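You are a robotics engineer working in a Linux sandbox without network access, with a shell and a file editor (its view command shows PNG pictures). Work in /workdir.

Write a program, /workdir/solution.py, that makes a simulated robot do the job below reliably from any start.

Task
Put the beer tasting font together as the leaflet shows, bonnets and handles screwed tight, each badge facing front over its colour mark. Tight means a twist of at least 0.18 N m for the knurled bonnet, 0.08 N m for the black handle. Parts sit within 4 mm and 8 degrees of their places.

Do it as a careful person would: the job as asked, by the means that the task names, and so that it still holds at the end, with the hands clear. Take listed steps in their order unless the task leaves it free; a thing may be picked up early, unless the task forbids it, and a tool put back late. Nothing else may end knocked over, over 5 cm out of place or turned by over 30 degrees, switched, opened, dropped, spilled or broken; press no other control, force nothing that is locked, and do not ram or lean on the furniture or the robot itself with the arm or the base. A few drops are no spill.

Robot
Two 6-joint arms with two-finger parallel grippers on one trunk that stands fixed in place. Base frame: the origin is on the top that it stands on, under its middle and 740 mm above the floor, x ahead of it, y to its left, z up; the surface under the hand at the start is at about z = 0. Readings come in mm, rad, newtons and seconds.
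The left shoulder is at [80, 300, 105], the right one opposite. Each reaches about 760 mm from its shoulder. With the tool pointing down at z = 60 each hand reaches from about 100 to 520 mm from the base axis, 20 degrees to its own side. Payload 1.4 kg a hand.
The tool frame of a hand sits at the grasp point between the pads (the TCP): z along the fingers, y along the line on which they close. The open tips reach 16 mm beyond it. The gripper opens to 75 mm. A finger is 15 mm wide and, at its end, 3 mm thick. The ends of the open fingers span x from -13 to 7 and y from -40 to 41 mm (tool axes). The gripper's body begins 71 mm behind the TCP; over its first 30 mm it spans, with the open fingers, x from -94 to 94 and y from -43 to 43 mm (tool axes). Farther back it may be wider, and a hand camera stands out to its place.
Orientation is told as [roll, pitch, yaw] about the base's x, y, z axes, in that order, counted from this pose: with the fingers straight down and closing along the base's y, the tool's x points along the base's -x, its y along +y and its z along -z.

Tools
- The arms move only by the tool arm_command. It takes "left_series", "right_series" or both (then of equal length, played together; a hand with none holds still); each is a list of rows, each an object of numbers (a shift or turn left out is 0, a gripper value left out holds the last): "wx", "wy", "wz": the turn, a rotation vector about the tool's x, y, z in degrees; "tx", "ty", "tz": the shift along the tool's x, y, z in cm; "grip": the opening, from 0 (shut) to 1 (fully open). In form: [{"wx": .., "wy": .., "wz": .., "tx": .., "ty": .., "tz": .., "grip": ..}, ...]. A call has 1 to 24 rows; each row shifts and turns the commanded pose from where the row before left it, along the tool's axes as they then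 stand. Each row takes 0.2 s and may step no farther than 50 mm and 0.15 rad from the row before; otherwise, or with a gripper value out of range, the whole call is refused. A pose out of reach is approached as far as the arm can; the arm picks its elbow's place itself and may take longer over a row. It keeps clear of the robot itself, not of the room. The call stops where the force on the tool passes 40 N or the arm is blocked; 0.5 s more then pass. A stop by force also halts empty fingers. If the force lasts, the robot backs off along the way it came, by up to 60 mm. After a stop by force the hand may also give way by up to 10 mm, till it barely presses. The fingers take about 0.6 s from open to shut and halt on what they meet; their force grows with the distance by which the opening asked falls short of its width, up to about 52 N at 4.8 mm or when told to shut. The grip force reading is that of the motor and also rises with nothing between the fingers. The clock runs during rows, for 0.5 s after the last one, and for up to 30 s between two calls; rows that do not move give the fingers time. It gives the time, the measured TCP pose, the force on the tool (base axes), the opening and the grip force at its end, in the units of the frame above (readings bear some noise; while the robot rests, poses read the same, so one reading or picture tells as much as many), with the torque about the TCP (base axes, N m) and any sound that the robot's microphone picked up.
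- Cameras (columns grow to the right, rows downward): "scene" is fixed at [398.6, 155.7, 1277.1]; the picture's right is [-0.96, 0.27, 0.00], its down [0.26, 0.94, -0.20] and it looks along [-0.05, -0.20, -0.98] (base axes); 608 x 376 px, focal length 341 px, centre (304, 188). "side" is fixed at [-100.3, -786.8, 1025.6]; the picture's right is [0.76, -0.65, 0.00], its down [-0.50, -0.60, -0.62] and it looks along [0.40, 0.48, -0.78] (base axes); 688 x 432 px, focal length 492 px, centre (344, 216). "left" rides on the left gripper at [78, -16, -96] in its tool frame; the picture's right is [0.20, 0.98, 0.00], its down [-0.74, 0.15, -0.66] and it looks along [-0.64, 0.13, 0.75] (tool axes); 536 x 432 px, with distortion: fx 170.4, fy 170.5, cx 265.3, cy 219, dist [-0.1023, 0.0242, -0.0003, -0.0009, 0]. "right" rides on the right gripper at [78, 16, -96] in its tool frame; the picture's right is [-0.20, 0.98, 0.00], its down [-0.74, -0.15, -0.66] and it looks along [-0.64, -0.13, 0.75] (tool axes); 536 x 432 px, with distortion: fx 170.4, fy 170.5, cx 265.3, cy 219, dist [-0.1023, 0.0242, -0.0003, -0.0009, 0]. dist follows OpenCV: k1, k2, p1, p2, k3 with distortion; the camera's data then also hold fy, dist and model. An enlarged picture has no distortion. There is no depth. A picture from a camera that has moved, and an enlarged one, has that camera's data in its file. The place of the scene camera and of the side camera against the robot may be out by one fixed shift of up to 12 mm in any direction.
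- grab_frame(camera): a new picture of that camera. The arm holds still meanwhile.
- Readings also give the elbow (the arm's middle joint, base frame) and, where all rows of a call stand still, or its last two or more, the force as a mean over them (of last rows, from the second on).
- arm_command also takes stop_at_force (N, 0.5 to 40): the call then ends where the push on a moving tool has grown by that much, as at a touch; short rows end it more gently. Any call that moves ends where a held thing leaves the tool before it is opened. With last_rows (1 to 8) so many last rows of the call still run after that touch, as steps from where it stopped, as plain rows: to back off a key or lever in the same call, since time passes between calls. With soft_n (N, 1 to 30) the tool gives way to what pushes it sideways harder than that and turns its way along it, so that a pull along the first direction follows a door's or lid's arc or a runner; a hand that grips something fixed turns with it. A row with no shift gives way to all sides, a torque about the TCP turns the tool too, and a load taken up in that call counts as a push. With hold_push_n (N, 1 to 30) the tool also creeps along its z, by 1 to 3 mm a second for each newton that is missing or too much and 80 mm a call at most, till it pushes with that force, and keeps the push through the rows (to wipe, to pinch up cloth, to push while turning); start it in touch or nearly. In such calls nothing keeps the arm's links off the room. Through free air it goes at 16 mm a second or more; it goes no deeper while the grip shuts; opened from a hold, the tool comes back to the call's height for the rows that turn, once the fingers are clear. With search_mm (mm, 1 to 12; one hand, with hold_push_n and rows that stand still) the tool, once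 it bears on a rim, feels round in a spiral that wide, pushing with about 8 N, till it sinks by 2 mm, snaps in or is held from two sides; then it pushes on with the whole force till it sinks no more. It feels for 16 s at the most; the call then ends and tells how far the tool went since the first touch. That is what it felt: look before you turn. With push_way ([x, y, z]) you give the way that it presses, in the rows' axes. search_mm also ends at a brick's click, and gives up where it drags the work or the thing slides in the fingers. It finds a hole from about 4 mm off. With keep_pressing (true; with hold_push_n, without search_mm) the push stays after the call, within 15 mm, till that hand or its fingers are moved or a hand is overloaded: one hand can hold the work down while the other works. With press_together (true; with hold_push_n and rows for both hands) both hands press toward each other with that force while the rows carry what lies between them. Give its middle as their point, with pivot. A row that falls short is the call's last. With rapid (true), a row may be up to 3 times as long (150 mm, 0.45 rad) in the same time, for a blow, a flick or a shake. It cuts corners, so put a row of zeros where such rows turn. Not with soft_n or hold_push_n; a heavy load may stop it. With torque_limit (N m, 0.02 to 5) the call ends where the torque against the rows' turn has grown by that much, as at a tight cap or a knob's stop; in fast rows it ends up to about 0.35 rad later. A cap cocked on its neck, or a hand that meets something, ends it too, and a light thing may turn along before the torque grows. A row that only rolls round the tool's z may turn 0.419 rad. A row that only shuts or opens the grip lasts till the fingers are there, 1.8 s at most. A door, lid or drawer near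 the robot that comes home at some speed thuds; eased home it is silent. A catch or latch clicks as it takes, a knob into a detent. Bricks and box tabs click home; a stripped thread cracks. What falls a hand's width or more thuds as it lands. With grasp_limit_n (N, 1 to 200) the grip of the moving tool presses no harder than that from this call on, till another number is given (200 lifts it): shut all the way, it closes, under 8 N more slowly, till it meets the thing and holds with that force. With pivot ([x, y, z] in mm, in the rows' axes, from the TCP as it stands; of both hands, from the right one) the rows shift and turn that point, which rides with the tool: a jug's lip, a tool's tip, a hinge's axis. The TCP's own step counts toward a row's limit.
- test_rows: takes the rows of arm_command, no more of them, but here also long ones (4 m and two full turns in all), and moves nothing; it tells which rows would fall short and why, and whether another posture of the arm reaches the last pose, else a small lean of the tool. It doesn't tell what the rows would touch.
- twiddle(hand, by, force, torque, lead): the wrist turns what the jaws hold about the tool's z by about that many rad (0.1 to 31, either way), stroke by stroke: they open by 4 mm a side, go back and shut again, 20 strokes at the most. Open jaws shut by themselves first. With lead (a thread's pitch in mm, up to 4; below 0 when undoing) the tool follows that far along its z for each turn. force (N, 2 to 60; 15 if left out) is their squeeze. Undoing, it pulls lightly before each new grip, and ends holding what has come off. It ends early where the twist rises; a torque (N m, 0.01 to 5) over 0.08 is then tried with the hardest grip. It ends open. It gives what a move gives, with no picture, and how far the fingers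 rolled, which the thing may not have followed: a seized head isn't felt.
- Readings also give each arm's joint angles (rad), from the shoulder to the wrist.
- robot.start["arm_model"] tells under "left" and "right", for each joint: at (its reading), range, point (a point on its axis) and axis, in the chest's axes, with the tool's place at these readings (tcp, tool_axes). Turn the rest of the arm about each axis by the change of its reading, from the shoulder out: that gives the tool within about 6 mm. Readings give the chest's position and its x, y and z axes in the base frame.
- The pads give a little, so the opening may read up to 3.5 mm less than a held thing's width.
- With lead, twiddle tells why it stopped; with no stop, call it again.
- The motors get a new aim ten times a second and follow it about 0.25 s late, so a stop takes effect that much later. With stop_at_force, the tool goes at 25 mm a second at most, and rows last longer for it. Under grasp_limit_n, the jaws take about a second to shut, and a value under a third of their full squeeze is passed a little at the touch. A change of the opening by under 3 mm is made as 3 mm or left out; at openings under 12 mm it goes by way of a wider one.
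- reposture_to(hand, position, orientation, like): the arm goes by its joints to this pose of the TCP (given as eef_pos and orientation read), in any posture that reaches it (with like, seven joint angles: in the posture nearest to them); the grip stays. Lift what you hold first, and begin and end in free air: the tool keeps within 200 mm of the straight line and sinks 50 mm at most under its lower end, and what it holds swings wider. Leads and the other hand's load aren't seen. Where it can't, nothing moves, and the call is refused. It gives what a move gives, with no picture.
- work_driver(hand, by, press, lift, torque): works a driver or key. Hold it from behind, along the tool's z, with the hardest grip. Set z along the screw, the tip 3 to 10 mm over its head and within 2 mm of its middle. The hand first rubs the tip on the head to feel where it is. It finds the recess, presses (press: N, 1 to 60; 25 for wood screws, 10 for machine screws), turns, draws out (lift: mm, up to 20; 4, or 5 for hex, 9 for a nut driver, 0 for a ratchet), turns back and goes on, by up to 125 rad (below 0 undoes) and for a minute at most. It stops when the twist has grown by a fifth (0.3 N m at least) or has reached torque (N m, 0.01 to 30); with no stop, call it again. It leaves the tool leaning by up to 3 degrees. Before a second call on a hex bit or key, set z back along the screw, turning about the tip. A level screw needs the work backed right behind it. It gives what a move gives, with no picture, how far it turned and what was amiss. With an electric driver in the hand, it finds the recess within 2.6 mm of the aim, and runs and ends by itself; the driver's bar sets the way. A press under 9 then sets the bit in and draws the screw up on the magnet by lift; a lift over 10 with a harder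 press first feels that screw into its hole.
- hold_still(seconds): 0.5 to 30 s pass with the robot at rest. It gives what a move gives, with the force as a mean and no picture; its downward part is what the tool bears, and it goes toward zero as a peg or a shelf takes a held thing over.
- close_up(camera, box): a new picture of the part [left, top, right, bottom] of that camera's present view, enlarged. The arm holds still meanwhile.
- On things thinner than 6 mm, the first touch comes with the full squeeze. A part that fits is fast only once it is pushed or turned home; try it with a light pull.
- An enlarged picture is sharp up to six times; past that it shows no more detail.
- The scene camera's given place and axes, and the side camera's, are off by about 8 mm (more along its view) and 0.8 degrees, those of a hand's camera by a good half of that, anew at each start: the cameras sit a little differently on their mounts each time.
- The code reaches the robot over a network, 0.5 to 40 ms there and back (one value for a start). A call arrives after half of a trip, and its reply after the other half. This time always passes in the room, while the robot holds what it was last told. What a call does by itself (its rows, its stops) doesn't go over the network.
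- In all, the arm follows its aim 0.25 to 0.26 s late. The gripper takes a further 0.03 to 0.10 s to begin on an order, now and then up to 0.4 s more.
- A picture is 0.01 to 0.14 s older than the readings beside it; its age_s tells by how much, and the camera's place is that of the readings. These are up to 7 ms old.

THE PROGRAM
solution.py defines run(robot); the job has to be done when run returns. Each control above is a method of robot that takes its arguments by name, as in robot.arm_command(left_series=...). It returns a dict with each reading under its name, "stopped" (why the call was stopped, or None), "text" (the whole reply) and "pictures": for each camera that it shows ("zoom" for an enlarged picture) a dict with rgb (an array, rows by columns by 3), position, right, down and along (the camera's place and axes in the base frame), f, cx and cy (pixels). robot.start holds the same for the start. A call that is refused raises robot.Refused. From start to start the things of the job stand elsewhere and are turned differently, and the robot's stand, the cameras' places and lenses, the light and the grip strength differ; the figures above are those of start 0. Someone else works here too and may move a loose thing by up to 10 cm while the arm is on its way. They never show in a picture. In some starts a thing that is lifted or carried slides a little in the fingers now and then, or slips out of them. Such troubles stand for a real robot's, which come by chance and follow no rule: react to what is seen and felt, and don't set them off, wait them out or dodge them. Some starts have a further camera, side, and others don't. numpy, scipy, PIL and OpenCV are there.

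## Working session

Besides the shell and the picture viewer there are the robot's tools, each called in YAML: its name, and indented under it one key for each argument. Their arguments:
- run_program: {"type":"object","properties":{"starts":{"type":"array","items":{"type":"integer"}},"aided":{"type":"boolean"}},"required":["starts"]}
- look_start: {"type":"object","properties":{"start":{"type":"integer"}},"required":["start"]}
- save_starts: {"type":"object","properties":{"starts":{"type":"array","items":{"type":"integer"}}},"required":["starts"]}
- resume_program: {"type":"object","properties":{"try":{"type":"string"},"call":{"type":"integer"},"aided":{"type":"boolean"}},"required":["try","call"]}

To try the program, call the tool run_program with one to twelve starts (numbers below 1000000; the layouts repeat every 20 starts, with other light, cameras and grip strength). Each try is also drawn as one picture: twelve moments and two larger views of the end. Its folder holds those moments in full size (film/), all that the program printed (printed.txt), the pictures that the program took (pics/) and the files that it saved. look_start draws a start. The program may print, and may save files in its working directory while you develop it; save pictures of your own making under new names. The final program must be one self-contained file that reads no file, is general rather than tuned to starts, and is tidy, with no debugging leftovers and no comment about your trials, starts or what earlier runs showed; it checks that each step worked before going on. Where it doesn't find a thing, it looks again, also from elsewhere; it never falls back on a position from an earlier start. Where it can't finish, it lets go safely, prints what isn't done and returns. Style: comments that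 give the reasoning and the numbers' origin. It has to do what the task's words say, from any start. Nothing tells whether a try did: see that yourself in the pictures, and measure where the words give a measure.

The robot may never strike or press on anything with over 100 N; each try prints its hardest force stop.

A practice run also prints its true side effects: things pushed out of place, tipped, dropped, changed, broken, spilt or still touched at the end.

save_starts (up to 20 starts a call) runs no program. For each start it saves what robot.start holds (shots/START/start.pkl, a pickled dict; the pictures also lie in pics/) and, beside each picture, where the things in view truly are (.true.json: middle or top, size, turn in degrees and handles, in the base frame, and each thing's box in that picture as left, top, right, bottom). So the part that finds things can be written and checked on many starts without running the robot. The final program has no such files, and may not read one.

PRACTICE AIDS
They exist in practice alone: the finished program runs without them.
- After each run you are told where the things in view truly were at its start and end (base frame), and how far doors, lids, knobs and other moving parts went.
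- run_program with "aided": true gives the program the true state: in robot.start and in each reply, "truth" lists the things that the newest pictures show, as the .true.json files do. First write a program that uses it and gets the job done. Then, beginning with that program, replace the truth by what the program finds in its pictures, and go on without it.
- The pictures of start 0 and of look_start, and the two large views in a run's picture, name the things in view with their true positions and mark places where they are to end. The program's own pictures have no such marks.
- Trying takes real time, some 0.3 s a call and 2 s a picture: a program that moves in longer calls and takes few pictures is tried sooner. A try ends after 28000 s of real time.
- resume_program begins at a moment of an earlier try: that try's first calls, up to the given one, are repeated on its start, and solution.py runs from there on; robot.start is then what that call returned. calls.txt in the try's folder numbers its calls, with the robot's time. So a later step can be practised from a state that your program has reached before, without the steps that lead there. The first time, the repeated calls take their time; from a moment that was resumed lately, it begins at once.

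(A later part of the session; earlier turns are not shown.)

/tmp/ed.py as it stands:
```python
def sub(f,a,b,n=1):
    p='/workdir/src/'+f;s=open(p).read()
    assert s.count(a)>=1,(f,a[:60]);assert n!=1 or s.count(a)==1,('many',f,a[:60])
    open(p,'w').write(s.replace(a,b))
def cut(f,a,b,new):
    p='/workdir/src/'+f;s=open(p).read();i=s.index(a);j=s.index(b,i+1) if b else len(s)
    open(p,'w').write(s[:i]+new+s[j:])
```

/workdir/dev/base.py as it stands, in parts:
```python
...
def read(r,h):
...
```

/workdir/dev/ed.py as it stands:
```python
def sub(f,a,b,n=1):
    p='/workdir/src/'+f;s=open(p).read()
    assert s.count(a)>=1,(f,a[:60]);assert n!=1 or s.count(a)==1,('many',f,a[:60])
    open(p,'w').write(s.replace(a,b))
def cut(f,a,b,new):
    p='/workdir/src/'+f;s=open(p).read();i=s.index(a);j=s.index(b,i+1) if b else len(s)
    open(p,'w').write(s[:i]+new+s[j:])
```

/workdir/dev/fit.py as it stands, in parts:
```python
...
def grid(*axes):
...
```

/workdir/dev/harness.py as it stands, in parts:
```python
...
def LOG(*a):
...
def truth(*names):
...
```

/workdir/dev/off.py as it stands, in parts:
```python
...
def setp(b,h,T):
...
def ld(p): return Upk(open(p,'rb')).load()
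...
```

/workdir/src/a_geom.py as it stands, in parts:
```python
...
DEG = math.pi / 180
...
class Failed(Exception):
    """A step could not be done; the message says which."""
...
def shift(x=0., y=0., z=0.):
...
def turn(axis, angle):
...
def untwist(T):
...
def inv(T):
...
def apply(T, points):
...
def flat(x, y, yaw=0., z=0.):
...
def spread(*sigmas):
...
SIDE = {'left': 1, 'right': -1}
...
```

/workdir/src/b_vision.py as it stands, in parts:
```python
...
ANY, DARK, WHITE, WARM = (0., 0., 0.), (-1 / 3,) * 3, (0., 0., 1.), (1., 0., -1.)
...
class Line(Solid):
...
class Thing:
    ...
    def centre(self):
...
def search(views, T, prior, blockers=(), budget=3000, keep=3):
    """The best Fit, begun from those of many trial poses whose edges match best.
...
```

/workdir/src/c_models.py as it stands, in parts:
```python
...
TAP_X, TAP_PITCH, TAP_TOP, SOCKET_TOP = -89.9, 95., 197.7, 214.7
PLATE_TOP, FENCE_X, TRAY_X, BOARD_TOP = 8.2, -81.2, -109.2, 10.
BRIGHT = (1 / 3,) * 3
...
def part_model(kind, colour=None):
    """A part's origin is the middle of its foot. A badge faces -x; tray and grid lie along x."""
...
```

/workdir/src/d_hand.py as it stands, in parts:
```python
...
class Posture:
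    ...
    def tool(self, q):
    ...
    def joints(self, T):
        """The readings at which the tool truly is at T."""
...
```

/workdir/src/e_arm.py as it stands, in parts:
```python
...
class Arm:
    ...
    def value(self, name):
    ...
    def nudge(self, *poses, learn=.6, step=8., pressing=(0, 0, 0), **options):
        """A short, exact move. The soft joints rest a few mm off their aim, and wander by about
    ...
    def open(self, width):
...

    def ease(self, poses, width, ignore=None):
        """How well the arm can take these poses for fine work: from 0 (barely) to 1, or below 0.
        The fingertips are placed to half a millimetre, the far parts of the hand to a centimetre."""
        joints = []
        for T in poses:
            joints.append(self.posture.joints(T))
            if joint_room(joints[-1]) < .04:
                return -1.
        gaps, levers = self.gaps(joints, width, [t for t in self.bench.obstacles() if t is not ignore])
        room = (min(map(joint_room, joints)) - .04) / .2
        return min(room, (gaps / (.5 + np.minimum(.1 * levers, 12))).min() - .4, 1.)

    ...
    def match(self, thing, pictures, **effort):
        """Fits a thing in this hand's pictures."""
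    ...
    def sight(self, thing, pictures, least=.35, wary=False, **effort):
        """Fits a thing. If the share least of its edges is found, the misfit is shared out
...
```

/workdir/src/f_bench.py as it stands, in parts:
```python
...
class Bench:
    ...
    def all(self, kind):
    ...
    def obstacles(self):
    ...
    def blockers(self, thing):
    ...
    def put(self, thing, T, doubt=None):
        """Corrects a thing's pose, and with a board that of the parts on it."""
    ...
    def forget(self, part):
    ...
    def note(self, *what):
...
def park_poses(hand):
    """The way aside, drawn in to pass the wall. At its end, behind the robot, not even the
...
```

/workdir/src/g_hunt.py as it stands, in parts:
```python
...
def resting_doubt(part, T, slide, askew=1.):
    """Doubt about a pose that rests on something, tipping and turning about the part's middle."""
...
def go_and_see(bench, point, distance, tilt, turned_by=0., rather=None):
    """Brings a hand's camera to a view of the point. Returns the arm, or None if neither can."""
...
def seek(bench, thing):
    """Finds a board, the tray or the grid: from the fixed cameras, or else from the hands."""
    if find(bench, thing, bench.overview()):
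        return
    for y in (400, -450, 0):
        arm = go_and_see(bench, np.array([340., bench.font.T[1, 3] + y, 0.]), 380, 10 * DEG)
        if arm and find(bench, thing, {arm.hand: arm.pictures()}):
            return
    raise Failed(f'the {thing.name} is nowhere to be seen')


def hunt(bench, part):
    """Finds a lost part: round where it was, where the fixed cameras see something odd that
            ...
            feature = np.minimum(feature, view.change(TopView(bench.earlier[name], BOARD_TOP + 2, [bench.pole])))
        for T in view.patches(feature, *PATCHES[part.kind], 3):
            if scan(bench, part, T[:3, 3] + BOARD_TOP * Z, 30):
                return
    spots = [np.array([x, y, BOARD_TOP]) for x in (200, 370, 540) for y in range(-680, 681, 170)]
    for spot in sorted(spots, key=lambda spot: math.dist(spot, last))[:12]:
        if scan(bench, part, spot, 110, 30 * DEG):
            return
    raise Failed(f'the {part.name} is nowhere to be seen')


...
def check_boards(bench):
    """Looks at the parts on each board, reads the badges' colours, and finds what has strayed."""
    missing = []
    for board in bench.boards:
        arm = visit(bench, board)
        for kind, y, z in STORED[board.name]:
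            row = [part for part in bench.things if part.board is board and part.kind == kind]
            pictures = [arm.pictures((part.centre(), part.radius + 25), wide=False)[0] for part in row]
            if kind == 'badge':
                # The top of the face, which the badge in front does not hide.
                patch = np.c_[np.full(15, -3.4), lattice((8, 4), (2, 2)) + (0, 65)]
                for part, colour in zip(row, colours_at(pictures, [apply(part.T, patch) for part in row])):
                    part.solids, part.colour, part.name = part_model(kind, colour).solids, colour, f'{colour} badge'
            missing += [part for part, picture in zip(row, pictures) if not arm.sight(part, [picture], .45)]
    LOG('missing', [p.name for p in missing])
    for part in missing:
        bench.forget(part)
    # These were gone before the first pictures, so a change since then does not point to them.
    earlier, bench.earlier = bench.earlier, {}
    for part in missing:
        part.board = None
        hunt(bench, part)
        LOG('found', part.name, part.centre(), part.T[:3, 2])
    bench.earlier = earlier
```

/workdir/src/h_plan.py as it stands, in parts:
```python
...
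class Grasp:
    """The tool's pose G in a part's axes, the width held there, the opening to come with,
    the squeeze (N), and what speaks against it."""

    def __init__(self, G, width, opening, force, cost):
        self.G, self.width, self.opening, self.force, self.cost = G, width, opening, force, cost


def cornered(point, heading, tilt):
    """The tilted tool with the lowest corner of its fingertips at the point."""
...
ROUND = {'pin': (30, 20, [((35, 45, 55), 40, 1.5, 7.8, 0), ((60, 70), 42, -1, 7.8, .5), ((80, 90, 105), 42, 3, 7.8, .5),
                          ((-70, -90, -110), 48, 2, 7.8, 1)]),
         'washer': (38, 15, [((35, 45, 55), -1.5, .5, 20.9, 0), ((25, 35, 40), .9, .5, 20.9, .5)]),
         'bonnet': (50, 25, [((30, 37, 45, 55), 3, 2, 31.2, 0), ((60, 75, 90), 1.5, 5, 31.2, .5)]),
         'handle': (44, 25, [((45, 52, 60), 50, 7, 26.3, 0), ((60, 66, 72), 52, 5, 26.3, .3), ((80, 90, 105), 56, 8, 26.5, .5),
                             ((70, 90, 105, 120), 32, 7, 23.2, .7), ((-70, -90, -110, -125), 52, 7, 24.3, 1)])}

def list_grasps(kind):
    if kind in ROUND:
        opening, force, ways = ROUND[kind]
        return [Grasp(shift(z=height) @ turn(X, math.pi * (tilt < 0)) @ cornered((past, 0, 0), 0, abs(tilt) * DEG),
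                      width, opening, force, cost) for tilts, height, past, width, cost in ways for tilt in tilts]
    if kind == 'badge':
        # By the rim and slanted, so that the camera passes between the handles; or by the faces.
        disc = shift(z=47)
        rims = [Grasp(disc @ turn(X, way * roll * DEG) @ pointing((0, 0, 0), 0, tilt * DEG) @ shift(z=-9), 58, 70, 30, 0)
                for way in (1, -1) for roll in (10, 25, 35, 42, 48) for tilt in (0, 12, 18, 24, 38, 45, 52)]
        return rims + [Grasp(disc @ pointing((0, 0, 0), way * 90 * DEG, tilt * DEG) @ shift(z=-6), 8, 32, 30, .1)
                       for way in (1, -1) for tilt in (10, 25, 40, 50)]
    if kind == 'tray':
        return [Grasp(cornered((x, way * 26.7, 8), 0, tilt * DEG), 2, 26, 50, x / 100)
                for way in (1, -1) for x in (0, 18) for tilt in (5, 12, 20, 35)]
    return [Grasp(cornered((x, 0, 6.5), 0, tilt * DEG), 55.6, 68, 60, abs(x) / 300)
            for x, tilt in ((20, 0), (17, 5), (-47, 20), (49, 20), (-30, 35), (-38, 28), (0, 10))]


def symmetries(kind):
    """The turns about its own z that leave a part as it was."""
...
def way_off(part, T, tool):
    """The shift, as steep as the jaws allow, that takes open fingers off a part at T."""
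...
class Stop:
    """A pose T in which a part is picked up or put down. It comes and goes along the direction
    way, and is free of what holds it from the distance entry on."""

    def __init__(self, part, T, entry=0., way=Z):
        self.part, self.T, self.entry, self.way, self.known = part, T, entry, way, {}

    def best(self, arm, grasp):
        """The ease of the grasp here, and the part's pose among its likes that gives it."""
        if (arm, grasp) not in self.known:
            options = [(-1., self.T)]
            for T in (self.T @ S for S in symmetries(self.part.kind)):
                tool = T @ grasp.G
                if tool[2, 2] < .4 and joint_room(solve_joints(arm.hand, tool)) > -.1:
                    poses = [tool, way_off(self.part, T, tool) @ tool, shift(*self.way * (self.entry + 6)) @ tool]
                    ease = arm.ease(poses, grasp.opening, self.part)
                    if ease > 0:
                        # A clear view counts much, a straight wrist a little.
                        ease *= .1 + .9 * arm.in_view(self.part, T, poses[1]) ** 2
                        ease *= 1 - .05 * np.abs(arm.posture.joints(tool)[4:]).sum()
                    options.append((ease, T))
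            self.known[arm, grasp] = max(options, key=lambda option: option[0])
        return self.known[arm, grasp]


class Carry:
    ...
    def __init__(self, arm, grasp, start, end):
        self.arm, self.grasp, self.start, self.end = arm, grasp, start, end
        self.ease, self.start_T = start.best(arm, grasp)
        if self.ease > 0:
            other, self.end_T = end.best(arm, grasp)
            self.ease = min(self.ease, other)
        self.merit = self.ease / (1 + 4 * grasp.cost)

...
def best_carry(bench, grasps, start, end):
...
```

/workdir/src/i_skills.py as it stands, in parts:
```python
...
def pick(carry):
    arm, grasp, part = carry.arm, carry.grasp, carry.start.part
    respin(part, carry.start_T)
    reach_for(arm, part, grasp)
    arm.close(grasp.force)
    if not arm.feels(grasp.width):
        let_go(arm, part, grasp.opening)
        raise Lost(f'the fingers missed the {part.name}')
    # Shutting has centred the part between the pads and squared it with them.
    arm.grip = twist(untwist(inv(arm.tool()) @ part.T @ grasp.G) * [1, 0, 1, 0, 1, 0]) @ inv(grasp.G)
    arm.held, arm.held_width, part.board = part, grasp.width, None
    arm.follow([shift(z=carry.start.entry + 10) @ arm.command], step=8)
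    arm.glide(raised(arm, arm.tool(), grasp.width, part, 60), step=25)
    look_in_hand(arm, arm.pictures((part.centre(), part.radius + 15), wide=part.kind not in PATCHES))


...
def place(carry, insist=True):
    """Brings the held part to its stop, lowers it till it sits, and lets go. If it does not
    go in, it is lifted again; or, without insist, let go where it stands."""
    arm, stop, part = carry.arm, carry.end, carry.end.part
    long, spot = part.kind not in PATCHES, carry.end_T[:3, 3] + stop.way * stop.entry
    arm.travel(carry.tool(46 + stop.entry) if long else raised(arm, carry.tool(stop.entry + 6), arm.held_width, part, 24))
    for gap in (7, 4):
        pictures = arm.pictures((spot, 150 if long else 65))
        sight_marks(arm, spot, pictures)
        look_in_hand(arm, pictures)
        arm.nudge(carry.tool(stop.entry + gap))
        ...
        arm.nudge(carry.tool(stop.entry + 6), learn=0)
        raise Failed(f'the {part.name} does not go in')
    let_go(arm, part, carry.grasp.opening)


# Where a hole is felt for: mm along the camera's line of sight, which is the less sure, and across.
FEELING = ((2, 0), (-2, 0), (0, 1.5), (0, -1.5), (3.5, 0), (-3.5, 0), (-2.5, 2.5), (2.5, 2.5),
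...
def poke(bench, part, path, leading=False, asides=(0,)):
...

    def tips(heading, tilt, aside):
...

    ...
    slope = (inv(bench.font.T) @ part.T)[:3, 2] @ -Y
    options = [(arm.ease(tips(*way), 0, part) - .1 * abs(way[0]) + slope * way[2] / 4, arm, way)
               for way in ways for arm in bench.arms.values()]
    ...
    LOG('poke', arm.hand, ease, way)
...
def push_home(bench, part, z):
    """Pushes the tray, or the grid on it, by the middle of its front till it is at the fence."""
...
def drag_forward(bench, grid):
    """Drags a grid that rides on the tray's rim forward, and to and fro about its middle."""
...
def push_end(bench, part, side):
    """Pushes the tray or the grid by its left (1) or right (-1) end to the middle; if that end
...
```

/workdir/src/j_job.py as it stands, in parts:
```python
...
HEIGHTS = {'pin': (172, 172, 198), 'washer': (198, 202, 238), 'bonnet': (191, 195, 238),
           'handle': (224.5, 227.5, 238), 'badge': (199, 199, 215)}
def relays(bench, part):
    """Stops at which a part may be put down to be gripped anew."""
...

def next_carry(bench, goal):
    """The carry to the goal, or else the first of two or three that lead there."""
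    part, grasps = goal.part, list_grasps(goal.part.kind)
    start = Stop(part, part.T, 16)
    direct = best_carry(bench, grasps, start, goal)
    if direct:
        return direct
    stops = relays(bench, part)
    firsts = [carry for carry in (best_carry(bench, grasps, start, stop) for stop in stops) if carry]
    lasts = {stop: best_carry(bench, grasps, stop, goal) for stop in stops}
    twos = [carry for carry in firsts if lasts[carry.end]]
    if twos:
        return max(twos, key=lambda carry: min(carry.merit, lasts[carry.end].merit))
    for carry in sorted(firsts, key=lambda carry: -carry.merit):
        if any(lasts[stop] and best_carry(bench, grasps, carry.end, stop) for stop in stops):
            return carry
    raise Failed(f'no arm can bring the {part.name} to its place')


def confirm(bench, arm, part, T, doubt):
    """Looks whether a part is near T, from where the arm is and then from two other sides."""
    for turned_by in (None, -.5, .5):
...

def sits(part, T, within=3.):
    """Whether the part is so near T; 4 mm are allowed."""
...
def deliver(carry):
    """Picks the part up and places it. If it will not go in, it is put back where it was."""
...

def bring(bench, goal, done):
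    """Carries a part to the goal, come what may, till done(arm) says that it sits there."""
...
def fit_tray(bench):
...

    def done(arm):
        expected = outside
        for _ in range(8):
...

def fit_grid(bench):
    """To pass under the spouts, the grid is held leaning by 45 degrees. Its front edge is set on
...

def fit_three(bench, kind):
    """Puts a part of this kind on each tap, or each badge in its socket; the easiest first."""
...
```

```bash
cd /workdir && cat > dev/why.py <<'EOF'
exec(open('/workdir/dev/rep.py').read())
def load(path):
    b=ld('/workdir/runs/'+path)
    for p in b.parts: p.solids = part_model(p.kind, p.colour).solids
    return b
def why(b,part,T0=None,n=8,grasps=None):
    T0=part.T if T0 is None else T0;res=[]
    things=[t for t in b.obstacles() if t is not part];names=['table','self']+[t.name for t in things]
    for arm in b.arms.values():
        for gi,g in enumerate(grasps or list_grasps(part.kind)):
            for S in symmetries(part.kind):
                T=T0@S;tool=T@g.G
                if tool[2,2]>.4: continue
                poses=[tool,way_off(part,T,tool)@tool,shift(z=22)@tool];js=[arm.posture.joints(P) for P in poses]
                room=min(map(joint_room,js))
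                if room<.04: continue
                gaps,lev=arm.gaps(js,g.opening,things);r=gaps/(.5+np.minimum(.1*lev,12))-.4
                i,j,k=np.unravel_index(r.argmin(),r.shape)
                res.append((round(min(r.min(),(room-.04)/.2),2),arm.hand,gi,'z',tool[:3,2].round(1),names[i],'pose',j,'lever',round(lev[k]),'gap',round(gaps[i,j,k],1),'room',round(room,2)))
    for r in sorted(res,key=lambda r:-r[0])[:n]: print(*r)
EOF
python - <<'EOF'
exec(open('/workdir/dev/why.py').read())
b=load('038_start8/ck1167.pkl')
p=[p for p in b.all('handle') if p not in b.fitted][0]
print(p.centre(),p.T[:3,2],b.font.T[:3,3],[ (t.name,t.centre().round()) for t in b.things if t.kind=='badge' or t in b.boards])
why(b,p)
b=load('038_start5/ck471.pkl')
p=[p for p in b.all('washer') if p not in b.fitted][0]
print(p.centre(),p.T[:3,2],b.font.T[:3,3],apply(inv(b.boards[0].T),p.centre()))
why(b,p)
EOF
./v 2 1 runs/038_start8/film/11*.png; sed -n 5,56p src/d_hand.py
```

```text
[ 421.17 -240.61   21.9 ] [0.44 0.9  0.05] [441.77 -43.13   0.  ] [('parts board', array([315., 217.,  10.])), ('handle board', array([ 407., -283.,   10.])), ('red badge', array([ 332., -312.,   48.])), ('yellow badge', array([ 407., -310.,   48.])), ('blue badge', array([ 482., -309.,   48.]))]
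-0.86 right 12 z [ 0.3  0.5 -0.8] red badge pose 0 lever 149 gap -5.8 room 0.78
-1.07 right 11 z [ 0.2  0.3 -1. ] font pose 1 lever 126 gap -8.4 room 0.61
-1.91 right 8 z [ 0.2  0.3 -1. ] font pose 1 lever 126 gap -18.9 room 0.61
-1.96 right 7 z [-0.2  0.1 -1. ] handle board pose 0 lever 0 gap -0.8 room 0.06
-1.96 right 8 z [-0.1  0.4 -0.9] handle board pose 0 lever 0 gap -0.8 room 0.27
-2.01 right 10 z [ 0.1  0.  -1. ] font pose 1 lever 133 gap -20.1 room 0.43
-2.11 right 8 z [ 0.4  0.2 -0.9] font pose 2 lever 133 gap -21.4 room 0.93
-2.2 right 8 z [ 0.6  0.  -0.8] red badge pose 0 lever 149 gap -22.5 room 0.78
[444.45  89.88  12.47] [ 0. -0.  1.] [ 453.71 -131.58    0.  ] [ 53.89 -19.12  12.43]
-0.43 left 5 z [-0.  -0.6 -0.8] parts board pose 0 lever 13 gap -0.0 room 0.84
-0.47 left 3 z [ 0.1  0.4 -0.9] font pose 1 lever 133 gap -0.9 room 0.09
-0.81 left 4 z [-0.  -0.6 -0.8] parts board pose 0 lever 13 gap -0.7 room 0.79
-1.44 left 3 z [-0.  -0.4 -0.9] parts board pose 0 lever 13 gap -1.9 room 0.66
-1.52 left 5 z [ 0.2 -0.6 -0.8] parts board pose 0 lever 13 gap -2.0 room 0.95
-1.53 left 5 z [-0.2 -0.6 -0.8] parts board pose 0 lever 13 gap -2.0 room 0.56
-1.57 right 3 z [-0.   0.4 -0.9] pin pose 0 lever 200 gap -14.6 room 0.28
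-1.67 right 3 z [ 0.1  0.4 -0.9] pin pose 0 lever 200 gap -15.9 room 0.42
# triangle with a straight edge on the camera's side and a long wing on the other.

FINGER = np.array([[7, 0, 16], [-6, 0, 16], [7, 3.4, 16], [-6, 3.4, 16], [14, 0, -66],
                   [13, 26, -52], [13, 26, -70], [-50, 0, -38], [-50, 12, -38], [-50, 20, -70], [-50, 0, -70]])
WING = np.array([[x, y, z] for x, z in ((-50, -38), (-50, -70), (-90, -63), (-90, -70)) for y in (0, 14)])
PAD_CORNER = np.array([7., 0., 16.])
FULL_WIDTH = 75.


def hand_solids(width, margin):
    fingers = [Hull((part + [0, width / 2, 0]) * [1, s, 1], margin) for part in (FINGER, WING) for s in (-1, 1)]
    return fingers + [Box((-94, -46, -64), (14, 46, -110), weight=0), upright(-44, 0, -200, -110, 38, weight=0)]


def finger_edges(width, eye):
    """The fingers' outlines as the hand's camera, at eye, sees them against the table."""
    lines = []
    for s in (-1, 1):
        def line(a, b, outward, weight=1.):
            a, b = ((np.array(p) + [0, width / 2, 0]) * [1, s, 1] for p in (a, b))
            lines.append(Line(a, b, np.array(outward) * [1, s, 1], DARK, weight))

        beside = s * eye[1] - width / 2
        line((9.7, 8.1, -18.5), (11.6, 19.45, -48), Y)
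        for y in (.6, 1.1):
            line((7, y, 16), (7, y + .3, 16), Z, 2.)
        if beside < -5:
            line((7.1, 3.5, 13.5), (9.4, 6.85, -13.5), Y)
            if width > 10:
                line((-6.2, -.3, 14), (-50.5, 2.2, -38), -Y)
        elif beside > 5 and width > 10:
            line((7, -.75, 14), (15.3, 2.4, -48), -Y)
    return lines


@functools.lru_cache(maxsize=64)
def hand_balls(width, eye):
    """Points with radii that cover the hand and its camera, for keeping clear of things."""
    balls = []
    for z in (16, 8, 0, -10, -20, -30, -40, -50, -60, -68):
        wing, edge = np.interp(-z, [-16, 38, 52, 63], [-6, -50, -64, -90]), np.interp(-z, [-16, 68], [7, 14])
        thick = np.interp(-z, [-16, 16, 52], [3.4, 7.5, 26])
        for x in np.linspace(wing, edge, int((edge - wing) / 11) + 2):
            outside = min(thick, np.interp(x, [-90, -50, 13], [14, 20, 26]))
            balls += [(x, s * (width / 2 + y), z, 0) for s in (-1, 1) for y in (0, outside)]
    balls += [(x, y, -84, 13) for x in np.linspace(-80, 0, 6) for y in (-31, -10, 10, 31)]
    balls += [(-88, y, -67, 8) for y in (-24, -12, 0, 12, 24)]
    balls += [(-44, 0, z, r) for z, r in ((-112, 34), (-140, 36), (-166, 42))]
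    lens = np.add(eye, [7, 0, -9])
    balls += [(*lens, 30)] + [(*(lens + t * ([-13, 0, -122] - lens)), 14) for t in (.35, .55, .75)]
    return np.array(balls)
```

View /tmp/a.png

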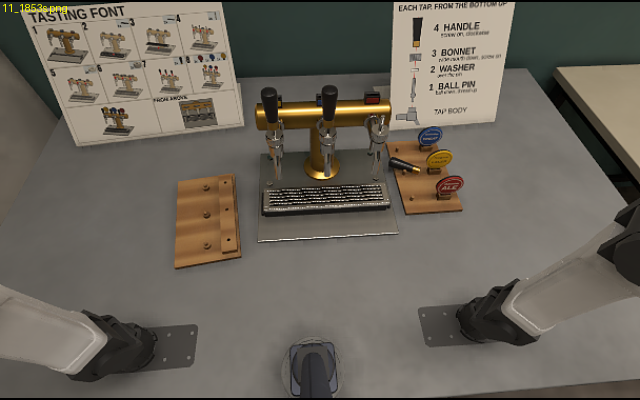

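```bash
cd /workdir && sed -n '/^class Fit/,/^class TopView/p' src/b_vision.py | head -150; cat > dev/p8.py <<'EOF'
exec(open('/workdir/dev/why.py').read())
import re
for run in sys.argv[1:]:
    d='/workdir/runs/'+run;L=open(d+'/log.txt').read().splitlines()
    for i,l in enumerate(L):
        m=re.match(r'\[\d+\] fit (\d+) \w+ tray',l)
        if not m: continue
        nxt=[x for x in L[i+1:i+9] if 'truth narrow' in x]
        if not any('fit' in x and ' font ' in x for x in L[i-1:i]): continue
        f=ld(f'{d}/fits/{int(m[1]):03d}.pkl');font=[t for t in f['blockers'] if t.name=='font'][0]
        rel=inv(font.T)@f['T']
        if abs(rel[0,3]+128)>30 or rel[2,3]>18 or abs(rel[1,3])>20 or 'fit' in L[i+1] and False: continue
        if not nxt: continue
        home=font.T@flat(rel[0,3],0,math.pi/2,PLATE_TOP)
        ways={0:np.eye(4),**{s:shift(4*s,0,4.5)@turn(Y,-s*.034) for s in (-1,1)}}
        fs={s:search([(p,f['thing'].solids) for p in f['pictures']],home@S,spread(1.5,2,.4,.004,.001,.008),f['blockers']) for s,S in ways.items()}
        print(run,m[1],round(rel[0,3]),' '.join(f'{s}:{x.score:.2f}' for s,x in fs.items()),nxt[0].split('tray')[1][:50],flush=True)
EOF
python dev/p8.py 038_start14 038_start17 038_start5 038_start8 037_start5 037_start15 037_start4 037_start7 037_start9 2>&1 | cut -c1-150
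```

```text
class Fit:
    """Moves a model from the pose T by the twist x that lays its edges on the pictures'.

    views pairs each picture with the model's solids, and prior is the covariance of x. reaches
    are the shrinking distances (mrad of view) within which edges are sought. hits counts the
    edge points found and score is their share. all_round is that share with all sides of the
    outline counting alike, so that two parallel lines do not pass for a pin. merit ranks fits:
    an edge point that is missing counts half as much against one as a hit counts for it."""

    def __init__(self, views, T, prior, reaches, blockers=(), start=None):
        self.x = np.zeros(6) if start is None else np.array(start, float)
        self.T, self.cov = T @ twist(self.x), prior
        stiffness = np.linalg.inv(prior)
        for k, reach in enumerate(reaches):
            if k in (0, len(reaches) // 2):
                edges = [(p, seen_edges(p, solids, self.T, blockers)) for p, solids in views]
            found = [self._search(p, e, reach) for p, e in edges if len(e) > 2]
            if not found:
                self.score = self.all_round = self.hits = self.merit = 0.
                return
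            self._step(*map(np.concatenate, zip(*found)), stiffness)
            self.T = T @ twist(self.x)

    def _search(self, picture, e, reach):
        to_camera, reach = inv(picture.C) @ self.T, max(1.5, reach * picture.f / 1000)
        uv, normal, tangent = edge_pixels(picture, e, to_camera)
        side = np.round(np.arctan2(*normal.T) * 4 / math.pi).astype(int) % 8
        return (edge_rates(picture, e, to_camera, uv, normal), e[:, WEIGHT], np.full(len(e), reach), side,
                *edge_candidates(picture, uv, normal, tangent, e[:, LOOK], reach))

    def _step(self, J, weight, reach, side, offsets, contrasts, stiffness):
        """Robust least squares, in which each point takes its likeliest candidate anew.
        A contrast of 0.008 is the cameras' grain; from 0.05 on an edge is plain."""
        d, rows = np.zeros(6), np.arange(len(J))
        for width in np.outer((.6, .6, .3, .3, .3, .3), reach):
            errors = offsets - (J @ d)[:, None]
            pick = (np.minimum(contrasts, .12) * np.exp(-.5 * (errors / width[:, None]) ** 2)).argmax(1)
            error, contrast = errors[rows, pick], contrasts[rows, pick] - .008
            w = weight * np.clip(contrast / .04, 0, 1) / (4 * width * (1 + (error / width) ** 2)) ** 2
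            self.cov = np.linalg.inv(J.T @ (J * w[:, None]) + stiffness)
            d = self.cov @ (J.T @ (offsets[rows, pick] * w) - stiffness @ self.x)
        self.x = untwist(twist(self.x) @ twist(d))
        found = np.clip(contrast / .02, 0, 1) * np.exp(-.5 * (error / np.maximum(.7, reach / 3)) ** 2)
        self.hits = weight @ found
        self.score, self.merit = self.hits / weight.sum(), self.hits - weight.sum() / 3
        evened = weight / (np.bincount(side, weight)[side] + .03 * weight.sum())
        self.all_round = evened @ found / evened.sum()

    def heed(self, measures):
        """Takes in further measures, each good to 1.3 mm."""
        d = np.zeros(6)
        for offset, rate in measures:
            gain = self.cov @ rate / (rate @ self.cov @ rate + 1.3 ** 2)
            d, self.cov = d + gain * (offset - rate @ d), self.cov - np.outer(gain, rate @ self.cov)
        self.x, self.T = untwist(twist(self.x) @ twist(d)), self.T @ twist(d)


def search(views, T, prior, blockers=(), budget=3000, keep=3):
    """The best Fit, begun from those of many trial poses whose edges match best.

    The trials fill the prior out to 2.7 sigma, most densely where the pictures change most, and
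    3 mm at least, by which the play in a joint can shift the view. A narrow picture joins the
    trials only if no wider one from its camera is there."""
    root, seen = np.linalg.cholesky(prior + spread([1.2] * 3, [0] * 3)), []
    for picture, solids in views:
        if not any(p.C is picture.C and p.f < picture.f for p, _ in views):
            e = seen_edges(picture, solids, T, blockers)
            e = e[np.linspace(0, len(e) - 1, min(len(e), 200)).astype(int)]
            if len(e) > 4:
                uv, normal, _ = edge_pixels(picture, e, inv(picture.C) @ T)
                seen.append((picture, e, normal, edge_rates(picture, e, inv(picture.C) @ T, uv, normal)))
    if not seen:
        return Fit(views, T, prior, (FINE_REACH,), blockers)
    rates = np.concatenate([rate * 1000 / picture.f for picture, _, _, rate in seen]) @ root
    squares, ways = np.linalg.eigh(rates.T @ rates / len(rates))
    motion, step = np.sqrt(squares.clip(min=1e-9)), max(3., 1500 / max(p.f for p, *_ in seen))
    while np.prod(2 * np.floor(2.7 * motion / step) + 1) > 2 * budget:
        step *= 1.1
    trials = lattice(*[(math.floor(2.7 * m / step), 1) for m in motion])
    trials = trials[np.linalg.norm(trials * step / motion, axis=1) < 2.9]
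    twists = (trials * step / motion) @ (root @ ways).T
    scores = sum(edge_scores(*view[:3], T, twists, step) for view in seen)
    reaches = np.geomspace(2.5 * step, FINE_REACH, 6)
    fits = [Fit(views, T, prior, reaches, blockers)] if keep > 2 else []
    while len(fits) < keep and np.isfinite(scores.max()):
        fits.append(Fit(views, T, prior, reaches, blockers, twists[scores.argmax()]))
        scores[np.abs(trials - trials[scores.argmax()]).max(1) < 2] = -np.inf
    best = max(fits, key=lambda fit: fit.merit - .5 * fit.x @ np.linalg.solve(prior, fit.x))
    best.heed([m for p, solids in views for solid in solids for m in solid.measures(p, best.T, blockers)])
    return best


def slid(views, fit, blockers):
    """Long edges fit nearly as well when they are shifted along x, so shifts of up to 10 cm are
    tried. Returns the one that is clearly better than the fit, or 0."""
    prior = spread(4, .7, .7, .003, .003, .003)
    fits = [Fit(views, fit.T @ shift(x), prior, (16, 8, FINE_REACH), blockers) for x in range(-100, 101, 8)]
    best = max(fits, key=lambda other: other.merit)
    return (inv(fit.T) @ best.T)[0, 3] if best.score > max(.5, fit.score - .05) and best.merit > 1.15 * fit.merit + 6 else 0.


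def edge_scores(picture, e, normal, T, twists, step):
    """For each twist, the contrast across the edge points, in a picture blurred to the step."""
    gradients = picture.gradients(round(max(1., .7 * step * picture.f / 1000), 1))
    scores = []
    for some in np.array_split(twists, len(twists) // 1000 + 1):
        moved = e[:, POINT] @ Rotation.from_rotvec(some[:, 3:]).as_matrix().transpose(0, 2, 1) + some[:, None, :3]
        uv = picture.pixels(apply(inv(picture.C) @ T, moved)).round().astype(int)
        inside = uv.clip(0, picture.size - 1)
        slope = np.einsum('hnij,ni->hnj', gradients[inside[..., 1], inside[..., 0]], normal)
        strength = np.where(e[:, LOOK].any(1), (slope * e[:, LOOK]).sum(2), .5 * np.abs(slope.mean(2)))
        scores.append((strength.clip(-.03, .1) * (inside == uv).all(2)) @ e[:, WEIGHT])
    return np.concatenate(scores)
038_start14 54 -145 0:0.34 -1:0.63 1:0.27  [301.0, -154.0, 24.0] yaw -91.0 tilt 2 [8.0, 40.0
038_start17 61 -147 0:0.28 -1:0.52 1:0.24  [301.0, -155.0, 24.0] yaw 91.0 tilt 2 [8.0, 40.0]
038_start17 63 -147 0:0.29 -1:0.46 1:0.23  [301.0, -155.0, 24.0] yaw 91.0 tilt 2 [8.0, 40.0]
038_start17 65 -144 0:0.39 -1:0.50 1:0.31  [301.0, -155.0, 24.0] yaw 91.0 tilt 2 [8.0, 40.0]
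038_start17 68 -108 0:0.42 -1:0.59 1:0.25  [335.0, -153.0, 24.0] yaw 90.0 tilt 2 [8.0, 40.0]
038_start17 70 -108 0:0.40 -1:0.49 1:0.24  [335.0, -153.0, 24.0] yaw 90.0 tilt 2 [8.0, 40.0]
038_start5 48 -148 0:0.50 -1:0.55 1:0.31  [299.0, -150.0, 19.0] yaw -89.0 tilt 0 [8.0, 30.0
038_start5 51 -109 0:0.61 -1:0.31 1:0.29  [336.0, -149.0, 19.0] yaw -90.0 tilt 0 [8.0, 30.0
038_start8 48 -147 0:0.39 -1:0.34 1:0.37  [298.0, -44.0, 24.0] yaw -89.0 tilt 2 [8.0, 40.0]
038_start8 51 -109 0:0.38 -1:0.22 1:0.52  [335.0, -47.0, 24.0] yaw -90.0 tilt 2 [8.0, 40.0]
037_start5 54 -141 0:0.37 -1:0.51 1:0.32  [309.0, -154.0, 24.0] yaw -89.0 tilt 2 [8.0, 40.0
037_start5 56 -140 0:0.35 -1:0.50 1:0.33  [309.0, -154.0, 24.0] yaw -89.0 tilt 2 [8.0, 40.0
037_start5 60 -140 0:0.59 -1:0.69 1:0.55  [309.0, -154.0, 24.0] yaw -89.0 tilt 2 [8.0, 40.0
037_start5 63 -108 0:0.39 -1:0.52 1:0.26  [335.0, -152.0, 24.0] yaw -90.0 tilt 2 [8.0, 40.0
037_start5 65 -108 0:0.43 -1:0.62 1:0.27  [335.0, -152.0, 24.0] yaw -90.0 tilt 2 [8.0, 40.0
037_start5 67 -108 0:0.81 -1:0.90 1:0.77  [335.0, -152.0, 24.0] yaw -90.0 tilt 2 [8.0, 40.0
037_start5 69 -108 0:0.69 -1:0.80 1:0.51  [335.0, -152.0, 24.0] yaw -90.0 tilt 2 [8.0, 40.0
037_start15 152 -140 0:0.33 -1:0.55 1:0.29  [306.0, -8.0, 24.0] yaw 90.0 tilt 2 [8.0, 40.0]
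037_start15 156 -139 0:0.61 -1:0.70 1:0.40  [306.0, -8.0, 24.0] yaw 90.0 tilt 2 [8.0, 40.0]
037_start15 159 -108 0:0.35 -1:0.62 1:0.26  [335.0, -6.0, 24.0] yaw 90.0 tilt 2 [8.0, 40.0]
037_start15 161 -108 0:0.74 -1:0.87 1:0.79  [335.0, -6.0, 24.0] yaw 90.0 tilt 2 [8.0, 40.0]
037_start15 163 -108 0:0.72 -1:0.84 1:0.48  [335.0, -6.0, 24.0] yaw 90.0 tilt 2 [8.0, 40.0]
037_start4 100 -143 0:0.57 -1:0.26 1:0.19  [301.0, -149.0, 19.0] yaw 90.0 tilt 0 [8.0, 30.0]
037_start4 102 -144 0:0.93 -1:0.86 1:0.82  [301.0, -149.0, 19.0] yaw 90.0 tilt 0 [8.0, 30.0]
037_start4 104 -143 0:0.85 -1:0.41 1:0.47  [301.0, -149.0, 19.0] yaw 90.0 tilt 0 [8.0, 30.0]
037_start4 107 -108 0:0.69 -1:0.22 1:0.22  [336.0, -149.0, 19.0] yaw 90.0 tilt 0 [8.0, 30.0]
037_start4 109 -108 0:0.83 -1:0.82 1:0.79  [336.0, -149.0, 19.0] yaw 90.0 tilt 0 [8.0, 30.0]
037_start4 111 -108 0:0.84 -1:0.37 1:0.42  [336.0, -149.0, 19.0] yaw 90.0 tilt 0 [8.0, 30.0]
037_start7 52 -140 0:0.55 -1:0.27 1:0.19  [255.0, -100.0, 19.0] yaw -89.0 tilt 0 [8.0, 30.0
037_start7 54 -140 0:0.94 -1:0.78 1:0.88  [255.0, -100.0, 19.0] yaw -89.0 tilt 0 [8.0, 30.0
037_start7 56 -141 0:0.95 -1:0.91 1:0.77  [255.0, -100.0, 19.0] yaw -89.0 tilt 0 [8.0, 30.0
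037_start7 59 -108 0:0.66 -1:0.22 1:0.22  [286.0, -99.0, 19.0] yaw -90.0 tilt 0 [8.0, 30.0]
037_start7 61 -109 0:0.92 -1:0.86 1:0.88  [286.0, -99.0, 19.0] yaw -90.0 tilt 0 [8.0, 30.0]
037_start7 63 -109 0:0.94 -1:0.84 1:0.87  [286.0, -99.0, 19.0] yaw -90.0 tilt 0 [8.0, 30.0]
037_start9 55 -140 0:0.60 -1:0.23 1:0.15  [304.0, -150.0, 19.0] yaw -89.0 tilt 0 [8.0, 30.0
037_start9 57 -141 0:0.92 -1:0.72 1:0.82  [304.0, -150.0, 19.0] yaw -89.0 tilt 0 [8.0, 30.0
037_start9 59 -141 0:0.81 -1:0.78 1:0.61  [304.0, -150.0, 19.0] yaw -89.0 tilt 0 [8.0, 30.0
037_start9 62 -108 0:0.69 -1:0.20 1:0.18  [336.0, -149.0, 19.0] yaw -90.0 tilt 0 [8.0, 30.0
037_start9 64 -107 0:0.58 -1:0.74 1:0.76  [336.0, -149.0, 19.0] yaw -90.0 tilt 0 [8.0, 30.0
037_start9 66 -108 0:0.82 -1:0.79 1:0.83  [336.0, -149.0, 19.0] yaw -90.0 tilt 0 [8.0, 30.0
```

```bash
cd /workdir && python - <<'EOF'
exec(open('/workdir/dev/ed.py').read())
sub('e_arm.py','def ease(self, poses, width, ignore=None):','def ease(self, poses, width, *ignore):')
sub('e_arm.py','if t is not ignore])','if t not in ignore])')
sub('i_skills.py',"arm.ease(tips(*way), 0, part)","arm.ease(tips(*way), 0, part, *bench.all('tray'))")
# grasps
sub('h_plan.py','''    the squeeze (N), and what speaks against it."""

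    def __init__(self, G, width, opening, force, cost):
        self.G, self.width, self.opening, self.force, self.cost = G, width, opening, force, cost
''','''    the squeeze (N), and what speaks against it. Fingers that come askew turn the part as they
    shut, and then hold it as in the grasp square."""

    def __init__(self, G, width, opening, force, cost, square=None):
        self.G, self.width, self.opening, self.force, self.cost = G, width, opening, force, cost
        self.square = square or self
''')
cut('h_plan.py','def list_grasps(kind):',"    if kind == 'badge':",'''# Further ways that only serve to get a part out of a tight spot.
ROUGH = {'pin': [((70, 90, 110, 125), 20, 6, 13.4, 1), ((-60, -75, -90, -105, -120), 20, 6, 13.4, 1)],
         'washer': [((1, 12, 22), .9, 6, 20.9, 1)],
         'bonnet': [((1, 15), 5, 6, 31.2, 1), ((105, 120), 1.5, 8, 31.2, 1)],
         'handle': [((1, 15, 30), 58, 6, 26.3, 1), ((120, 135), 60, 8, 26.5, 1), ((-55, -70, -90, -110), 36, 7, 22, 1)]}


def round_grasps(kind, ways):
    opening, force, _ = ROUND[kind]
    return [Grasp(shift(z=height) @ turn(X, math.pi * (tilt < 0)) @ cornered((past, 0, 0), 0, abs(tilt) * DEG),
                  width, opening, force, cost) for tilts, height, past, width, cost in ways for tilt in tilts]


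def rough_grasps(kind):
    """More ways to hold a part; those across a rod also askew, with the jaws opened wider."""
    grasps = list_grasps(kind) + (round_grasps(kind, ROUGH[kind]) if kind in ROUGH else [])
    across_rod = [g for g in grasps if kind in ('pin', 'handle') and abs(g.G[2, 2]) < .55]
    return grasps + [Grasp(g.G @ turn(Z, skew), g.width, g.opening + 25 * abs(skew), g.force, g.cost + 2 * abs(skew), g)
                     for g in across_rod for skew in (-.8, -.4, .4, .8)]


@functools.lru_cache(maxsize=None)
def list_grasps(kind):
    if kind in ROUND:
        return round_grasps(kind, ROUND[kind][2])
''')
sub('h_plan.py','''    way, and is free of what holds it from the distance entry on."""

    def __init__(self, part, T, entry=0., way=Z):
        self.part, self.T, self.entry, self.way, self.known = part, T, entry, way, {}
''','''    way, and is free of what holds it from the distance entry on. Once down, it is led through
    the poses then before it is let go."""

    def __init__(self, part, T, entry=0., way=Z, then=()):
        self.part, self.T, self.entry, self.way, self.then, self.known = part, T, entry, way, then, {}
''')
sub('h_plan.py',"end.best(arm, grasp)","end.best(arm, grasp.square)")
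sub('i_skills.py',"[1, 0, 1, 0, 1, 0]) @ inv(grasp.G)","[1, 0, 1, 0, 1, 0]) @ inv(grasp.square.G)")
sub('i_skills.py','''        raise Failed(f'the {part.name} does not go in')
    let_go''','''        raise Failed(f'the {part.name} does not go in')
    for T in stop.then:
        arm.nudge(T @ inv(stop.T) @ carry.tool(0), learn=0, step=5)
        LOG('then', untwist(inv(T) @ part.T @ inv(carry.end_T) @ stop.T), arm.value('force'))
    let_go''')
cut('j_job.py','def next_carry(bench, goal):','def confirm(','''def next_carry(bench, goal):
    """The carry to the goal, or else the first of two or three that lead there."""
    part, grasps = goal.part, list_grasps(goal.part.kind)
    start = Stop(part, part.T, 16)
    direct = best_carry(bench, grasps, start, goal)
    if direct:
        return direct
    stops = relays(bench, part)
    lasts = {stop: best_carry(bench, grasps, stop, goal) for stop in stops}
    for ways in (grasps, rough_grasps(part.kind)):
        firsts = [carry for carry in (best_carry(bench, ways, start, stop) for stop in stops) if carry]
        twos = [carry for carry in firsts if lasts[carry.end]]
        if twos:
            return max(twos, key=lambda carry: min(carry.merit, lasts[carry.end].merit))
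        for carry in sorted(firsts, key=lambda carry: -carry.merit):
            if any(lasts[stop] and best_carry(bench, grasps, carry.end, stop) for stop in stops):
                return carry
    raise Failed(f'no arm can bring the {part.name} to its place')


''')
cut('j_job.py','def bring(bench, goal, done):','def fit_grid(','''def bring(bench, goal, done, near=0.):
    """Carries a part to the goal, come what may, till done(arm) says that it sits there. If it
    lies within near mm of the goal, done is first left to put it right."""
    part, trouble, arm = goal.part, 'it does not sit right', None
    for _ in range(12):
        try:
            if part not in bench.things:
                hunt(bench, part)
                LOG('found', part.name, part.centre(), part.T[:3, 2])
            if math.dist(part.centre(), apply(goal.T, part.middle)) < near and done(arm):
                return
            carry = next_carry(bench, goal)
            arm = carry.arm
            LOG('carry', part.name, carry.arm.hand, 'final' if carry.end is goal else carry.end.T[:3, 3], round(carry.ease, 2), untwist(carry.grasp.G).round(1), carry.grasp.cost)
            deliver(carry)
            if carry.end is not goal:
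                confirm(bench, arm, part, carry.end_T, resting_doubt(part, carry.end_T, 4))
            elif done(arm):
                return
        except Failed as failure:
            LOG('TROUBLE', failure)
            if arm and arm.held or str(failure) == str(trouble) and isinstance(failure, Stuck):
                raise
            trouble = failure
            if isinstance(failure, (Lost, Stuck)):
                bench.forget(part)
    raise Failed(f'the {part.name} is not in its place: {trouble}')


def riding_side(arm, part, ways, marks=()):
    """Which of the ways to lie (poses by their names) fits the tray or the grid best, seen from
    the front; and that fit's score. marks are further edges to go by."""
    bench, pictures = arm.bench, arm.pictures((part.centre(), 155))
    arm.sight(bench.font, pictures)
    views, doubt = [(p, part.solids + list(marks)) for p in pictures], spread(1.5, 1.5, .4, .004, .001, .008)
    fits = {side: search(views, T, doubt, bench.blockers(part)) for side, T in ways.items()}
    side = max(fits, key=lambda side: fits[side].score)
    bench.note(arm.hand, part, pictures, fits[side])
    LOG('riding', side, np.array([f.score for f in fits.values()]), untwist(inv(ways[None]) @ fits[side].T))
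    truth('tray', 'grid')
    bench.put(part, fits[side].T)
    return side, fits[side].score


def fit_tray(bench):
    """The hand would hit the spouts over the tray's place. So the tray is set down with only its
    back 12 mm between the rails, and pushed in from there. The rails leave 2 mm at each end, less
    than is known of how it sits in the hand: its right end goes down first, well inside, and is
    slid against its rail."""
    tray, = bench.all('tray')
    outside, home = (bench.font.T @ flat(x, 0, math.pi / 2, PLATE_TOP) for x in (-148, TRAY_X))

    def tipped(aside, angle):
        return outside @ shift(aside - 134.5) @ turn(Y, -angle) @ shift(134.5)

    def done(arm):
        expected = home @ shift(-1, apply(inv(home), tray.centre())[1])
        for _ in range(8):
            bench.put(tray, expected)
            arm = go_and_see(bench, tray.centre(), 220, 40 * DEG, 0., arm) or arm
            # An end that rides on its rail is 9 mm up and 2 mm or more too far out.
            ways = {s or None: expected @ shift(5 * s, 0, 4.5 * abs(s)) @ turn(Y, -s * .034) for s in (0, -1, 1)}
            side, score = riding_side(arm, tray, ways)
            if score < .45:
                confirm(bench, arm, tray, tray.T, spread(4, 6, 2, .015, .015, .04))
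            offs = apply(inv(home) @ tray.T, [(-134, 0, 0), (134, 0, 0)]) - [(-134, 0, 0), (134, 0, 0)]
            along, out = offs[:, 0].mean(), np.abs(offs[:, 1]).max()
            LOG('tray', round(along, 1), round(out, 1))
            if out > 65 or abs(along) > 60:
                break
            if side or abs(along) > 4:
                push_end(bench, tray, np.sign(along) if abs(along) > 4 else side)
                expected = home @ shift(y=offs[:, 1].mean())
            elif out > 3:
                arm, expected = push_home(bench, tray, PLATE_TOP + 9), home @ shift(np.clip(along, -1, 1))
            else:
                return True
        return False

    then = [tipped(-8, 4 * DEG), shift(z=-2) @ tipped(-7, 0), shift(z=-2) @ tipped(-2, 0)]
    bring(bench, Stop(tray, tipped(9, 4 * DEG), 10, then=then), done, 50)
    bench.put(tray, home @ shift(np.clip(apply(inv(home), tray.centre())[0], -2, 2)))


''')
cut('j_job.py','''    def done(arm):
        for _ in range(7):''','def fit_three(','''    # It rides 6 mm up with its feet on the tray's rim at the back (0), the left (1) or the right
    # end (-1). Its bright front edge over the black tray and its back edge tell most.
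    ways = {None: home, 0: home @ shift(0, -4, 3) @ turn(X, -.115), **{s: home @ shift(z=3) @ turn(Y, -s * .023) for s in (-1, 1)}}
    marks = [Line((-134, 27.8, 6.2), (134, 27.8, 6.2), -Z, BRIGHT, 4.), Line((-134, -27.8, 13.8), (134, -27.8, 13.8), Z, ANY, 3.)]

    def done(arm):
        for _ in range(7):
            arm = go_and_see(bench, apply(home, grid.middle), 220, 40 * DEG, 0., arm)
            confirm(bench, arm, grid, home, spread(5, 3, 2, .05, .01, .02))
            if not sits(grid, home, 60):
                break
            along = apply(inv(home), grid.centre())[0]
            side = np.sign(along) if abs(along) > 3.5 else riding_side(push_home(bench, grid, PLATE_TOP + 22), grid, ways, marks)[0]
            if side is None:
                return True
            if side:
                push_end(bench, grid, side)
            else:
                drag_forward(bench, grid)
        return False

    bring(bench, Stop(grid, leaning, 10, leaning[:3, 2]), done, 50)


''')
sub('j_job.py',"    raise Failed(f'no arm can bring the","    raise Stuck(f'no arm can bring the")
sub('g_hunt.py',"    raise Failed(f'the {part.name} is nowhere to be seen')","    raise Stuck(f'the {part.name} is nowhere to be seen')")
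sub('g_hunt.py',"    raise Failed(f'the {thing.name} is nowhere to be seen')","    raise Stuck(f'the {thing.name} is nowhere to be seen')")
EOF
grep -n -A4 "^class Failed" src/*.py; grep -n -A3 "^class Lost" src/*.py; grep -n "class Thing" -A22 src/b_vision.py | head -40
```

```text
src/a_geom.py:14:class Failed(Exception):
src/a_geom.py-15-    """A step could not be done; the message says which."""
src/a_geom.py-16-
src/a_geom.py-17-
src/a_geom.py-18-class Lost(Failed):
src/a_geom.py:18:class Lost(Failed):
src/a_geom.py-19-    """The part is not where it was believed to be, and has to be looked for."""
src/a_geom.py-20-
src/a_geom.py-21-
216:class Thing:
217-    """Solids with a pose T, all within radius of the point middle (in the thing's axes).
218-    doubt is the covariance of the twist by which T may be wrong."""
219-
220-    kind = board = None
221-
222-    def __init__(self, name, solids, middle, radius, T=None):
223-        self.name, self.solids, self.middle, self.radius, self.T = name, solids, middle, radius, T
224-        self.doubt = np.zeros((6, 6))
225-
226-    def centre(self):
227-        return apply(self.T, self.middle)
228-
229-    def distance(self, points):
230-        local = apply(inv(self.T), points)
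231-        return np.min([solid.distance(local) for solid in self.solids], 0)
232-
233-    def hides(self, eye, sights):
234-        hidden = np.zeros(len(sights), bool)
235-        near = np.flatnonzero(Ball(self.centre(), self.radius).hides(eye, sights))
236-        if len(near):
237-            eye, sights = apply(inv(self.T), eye), sights[near] @ self.T[:3, :3]
238-            hidden[near] = np.any([s.hides(eye, sights) for s in self.solids], 0)
```

```bash
cd /workdir && python - <<'EOF'
exec(open('/workdir/dev/ed.py').read())
sub('a_geom.py','''has to be looked for."""
''','''has to be looked for."""


class Stuck(Failed):
    """There is no way on, if things lie as they are believed to."""
''')
EOF
cat > dev/p9.py <<'EOF'
exec(open('/workdir/dev/why.py').read())
for run in sys.argv[1:]:
    f=sorted(glob.glob(f'/workdir/runs/{run}/ck*.pkl'),key=lambda f:int(f.split('ck')[-1][:-4]))[0];b=load(f.split('runs/')[1])
    for h in SIDE: setp(b,h,park_poses(h)[-1])
    t,g=b.all('tray')[0],b.all('grid')[0];t.T=b.font.T@flat(TRAY_X,0,math.pi/2,8.2);g.T=shift(0,0,16)@t.T
    out=run+' '
    for kind in ('pin','washer','bonnet','handle'):
        ps=sorted(b.all(kind),key=lambda p:p.board is None)
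        for p,y in zip(ps,(95,0,-95)):
            if p.board is None:
                goal=Stop(p,b.font.T@shift(TAP_X,y,HEIGHTS[kind][1]),HEIGHTS[kind][2]-HEIGHTS[kind][1]);t0=time.time()
                try: c=next_carry(b,goal);out+=f"{kind} {'D' if c.end is goal else 'R'} {c.arm.hand} {c.ease:.2f} cost {c.grasp.cost:.1f} {time.time()-t0:.0f}s | "
                except Failed: out+=f'{kind} NONE {p.centre().round()} {p.T[:3,2]} {time.time()-t0:.0f}s | '
            p.T=b.font.T@shift(TAP_X,y,HEIGHTS[kind][0])
    print(out,flush=True)
EOF
cat par; (python dev/p9.py 038_start8 037_start4 038_start5 037_start7 037_start13 037_start10 > /tmp/o1 2>&1 & python dev/p9.py 038_start14 037_start15 038_start17 037_start18 037_start9 032_start1 > /tmp/o2 2>&1; wait); cat /tmp/o1 /tmp/o2
```

```text
#!/bin/bash
export OMP_NUM_THREADS=1 OPENBLAS_NUM_THREADS=1
python $1 0 1 2 3 4 5 6 7 8 9 > /tmp/o1 2>&1 & python $1 10 11 12 13 14 15 16 17 18 19 > /tmp/o2 2>&1; wait; cat /tmp/o1 /tmp/o2
038_start8 bonnet R left 1.00 cost 0.0 16s | handle R right 0.09 cost 2.3 44s | 
037_start4 handle NONE [ 248. -320.   11.] [-0.99  0.13  0.02] 42s | handle NONE [ 391. -320.   12.] [-1.   -0.02  0.06] 37s | handle R right 0.72 cost 1.5 43s | 
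038_start5 handle D right 0.74 cost 0.0 1s | 
037_start7 handle D right 0.72 cost 0.3 1s | 
037_start13 handle NONE [ 374. -223.    9.] [ 0.99 -0.08  0.08] 46s | 
037_start10 bonnet D right 0.95 cost 0.0 1s | 
038_start14 handle D right 0.90 cost 0.3 1s | handle NONE [ 581. -352.   11.] [0.32 0.94 0.07] 40s | 
037_start15 handle R right 0.36 cost 2.3 44s | 
038_start17 bonnet D right 0.99 cost 0.0 1s | handle D right 0.55 cost 0.5 1s | handle R right 0.72 cost 1.8 39s | 
037_start18 bonnet D right 0.82 cost 0.0 1s | handle R right 0.11 cost 2.1 24s | 
037_start9 bonnet R left 0.84 cost 0.0 18s | 
Traceback (most recent call last):
  File "/workdir/dev/p9.py", line 12, in <module>
    try: c=next_carry(b,goal);out+=f"{kind} {'D' if c.end is goal else 'R'} {c.arm.hand} {c.ease:.2f} cost {c.grasp.cost:.1f} {time.time()-t0:.0f}s | "
           ~~~~~~~~~~^^^^^^^^
  File "<string>", line 2168, in next_carry
  File "<string>", line 2150, in relays
  File "<string>", line 1554, in stored_places
AttributeError: 'Bench' object has no attribute 'boards'
```

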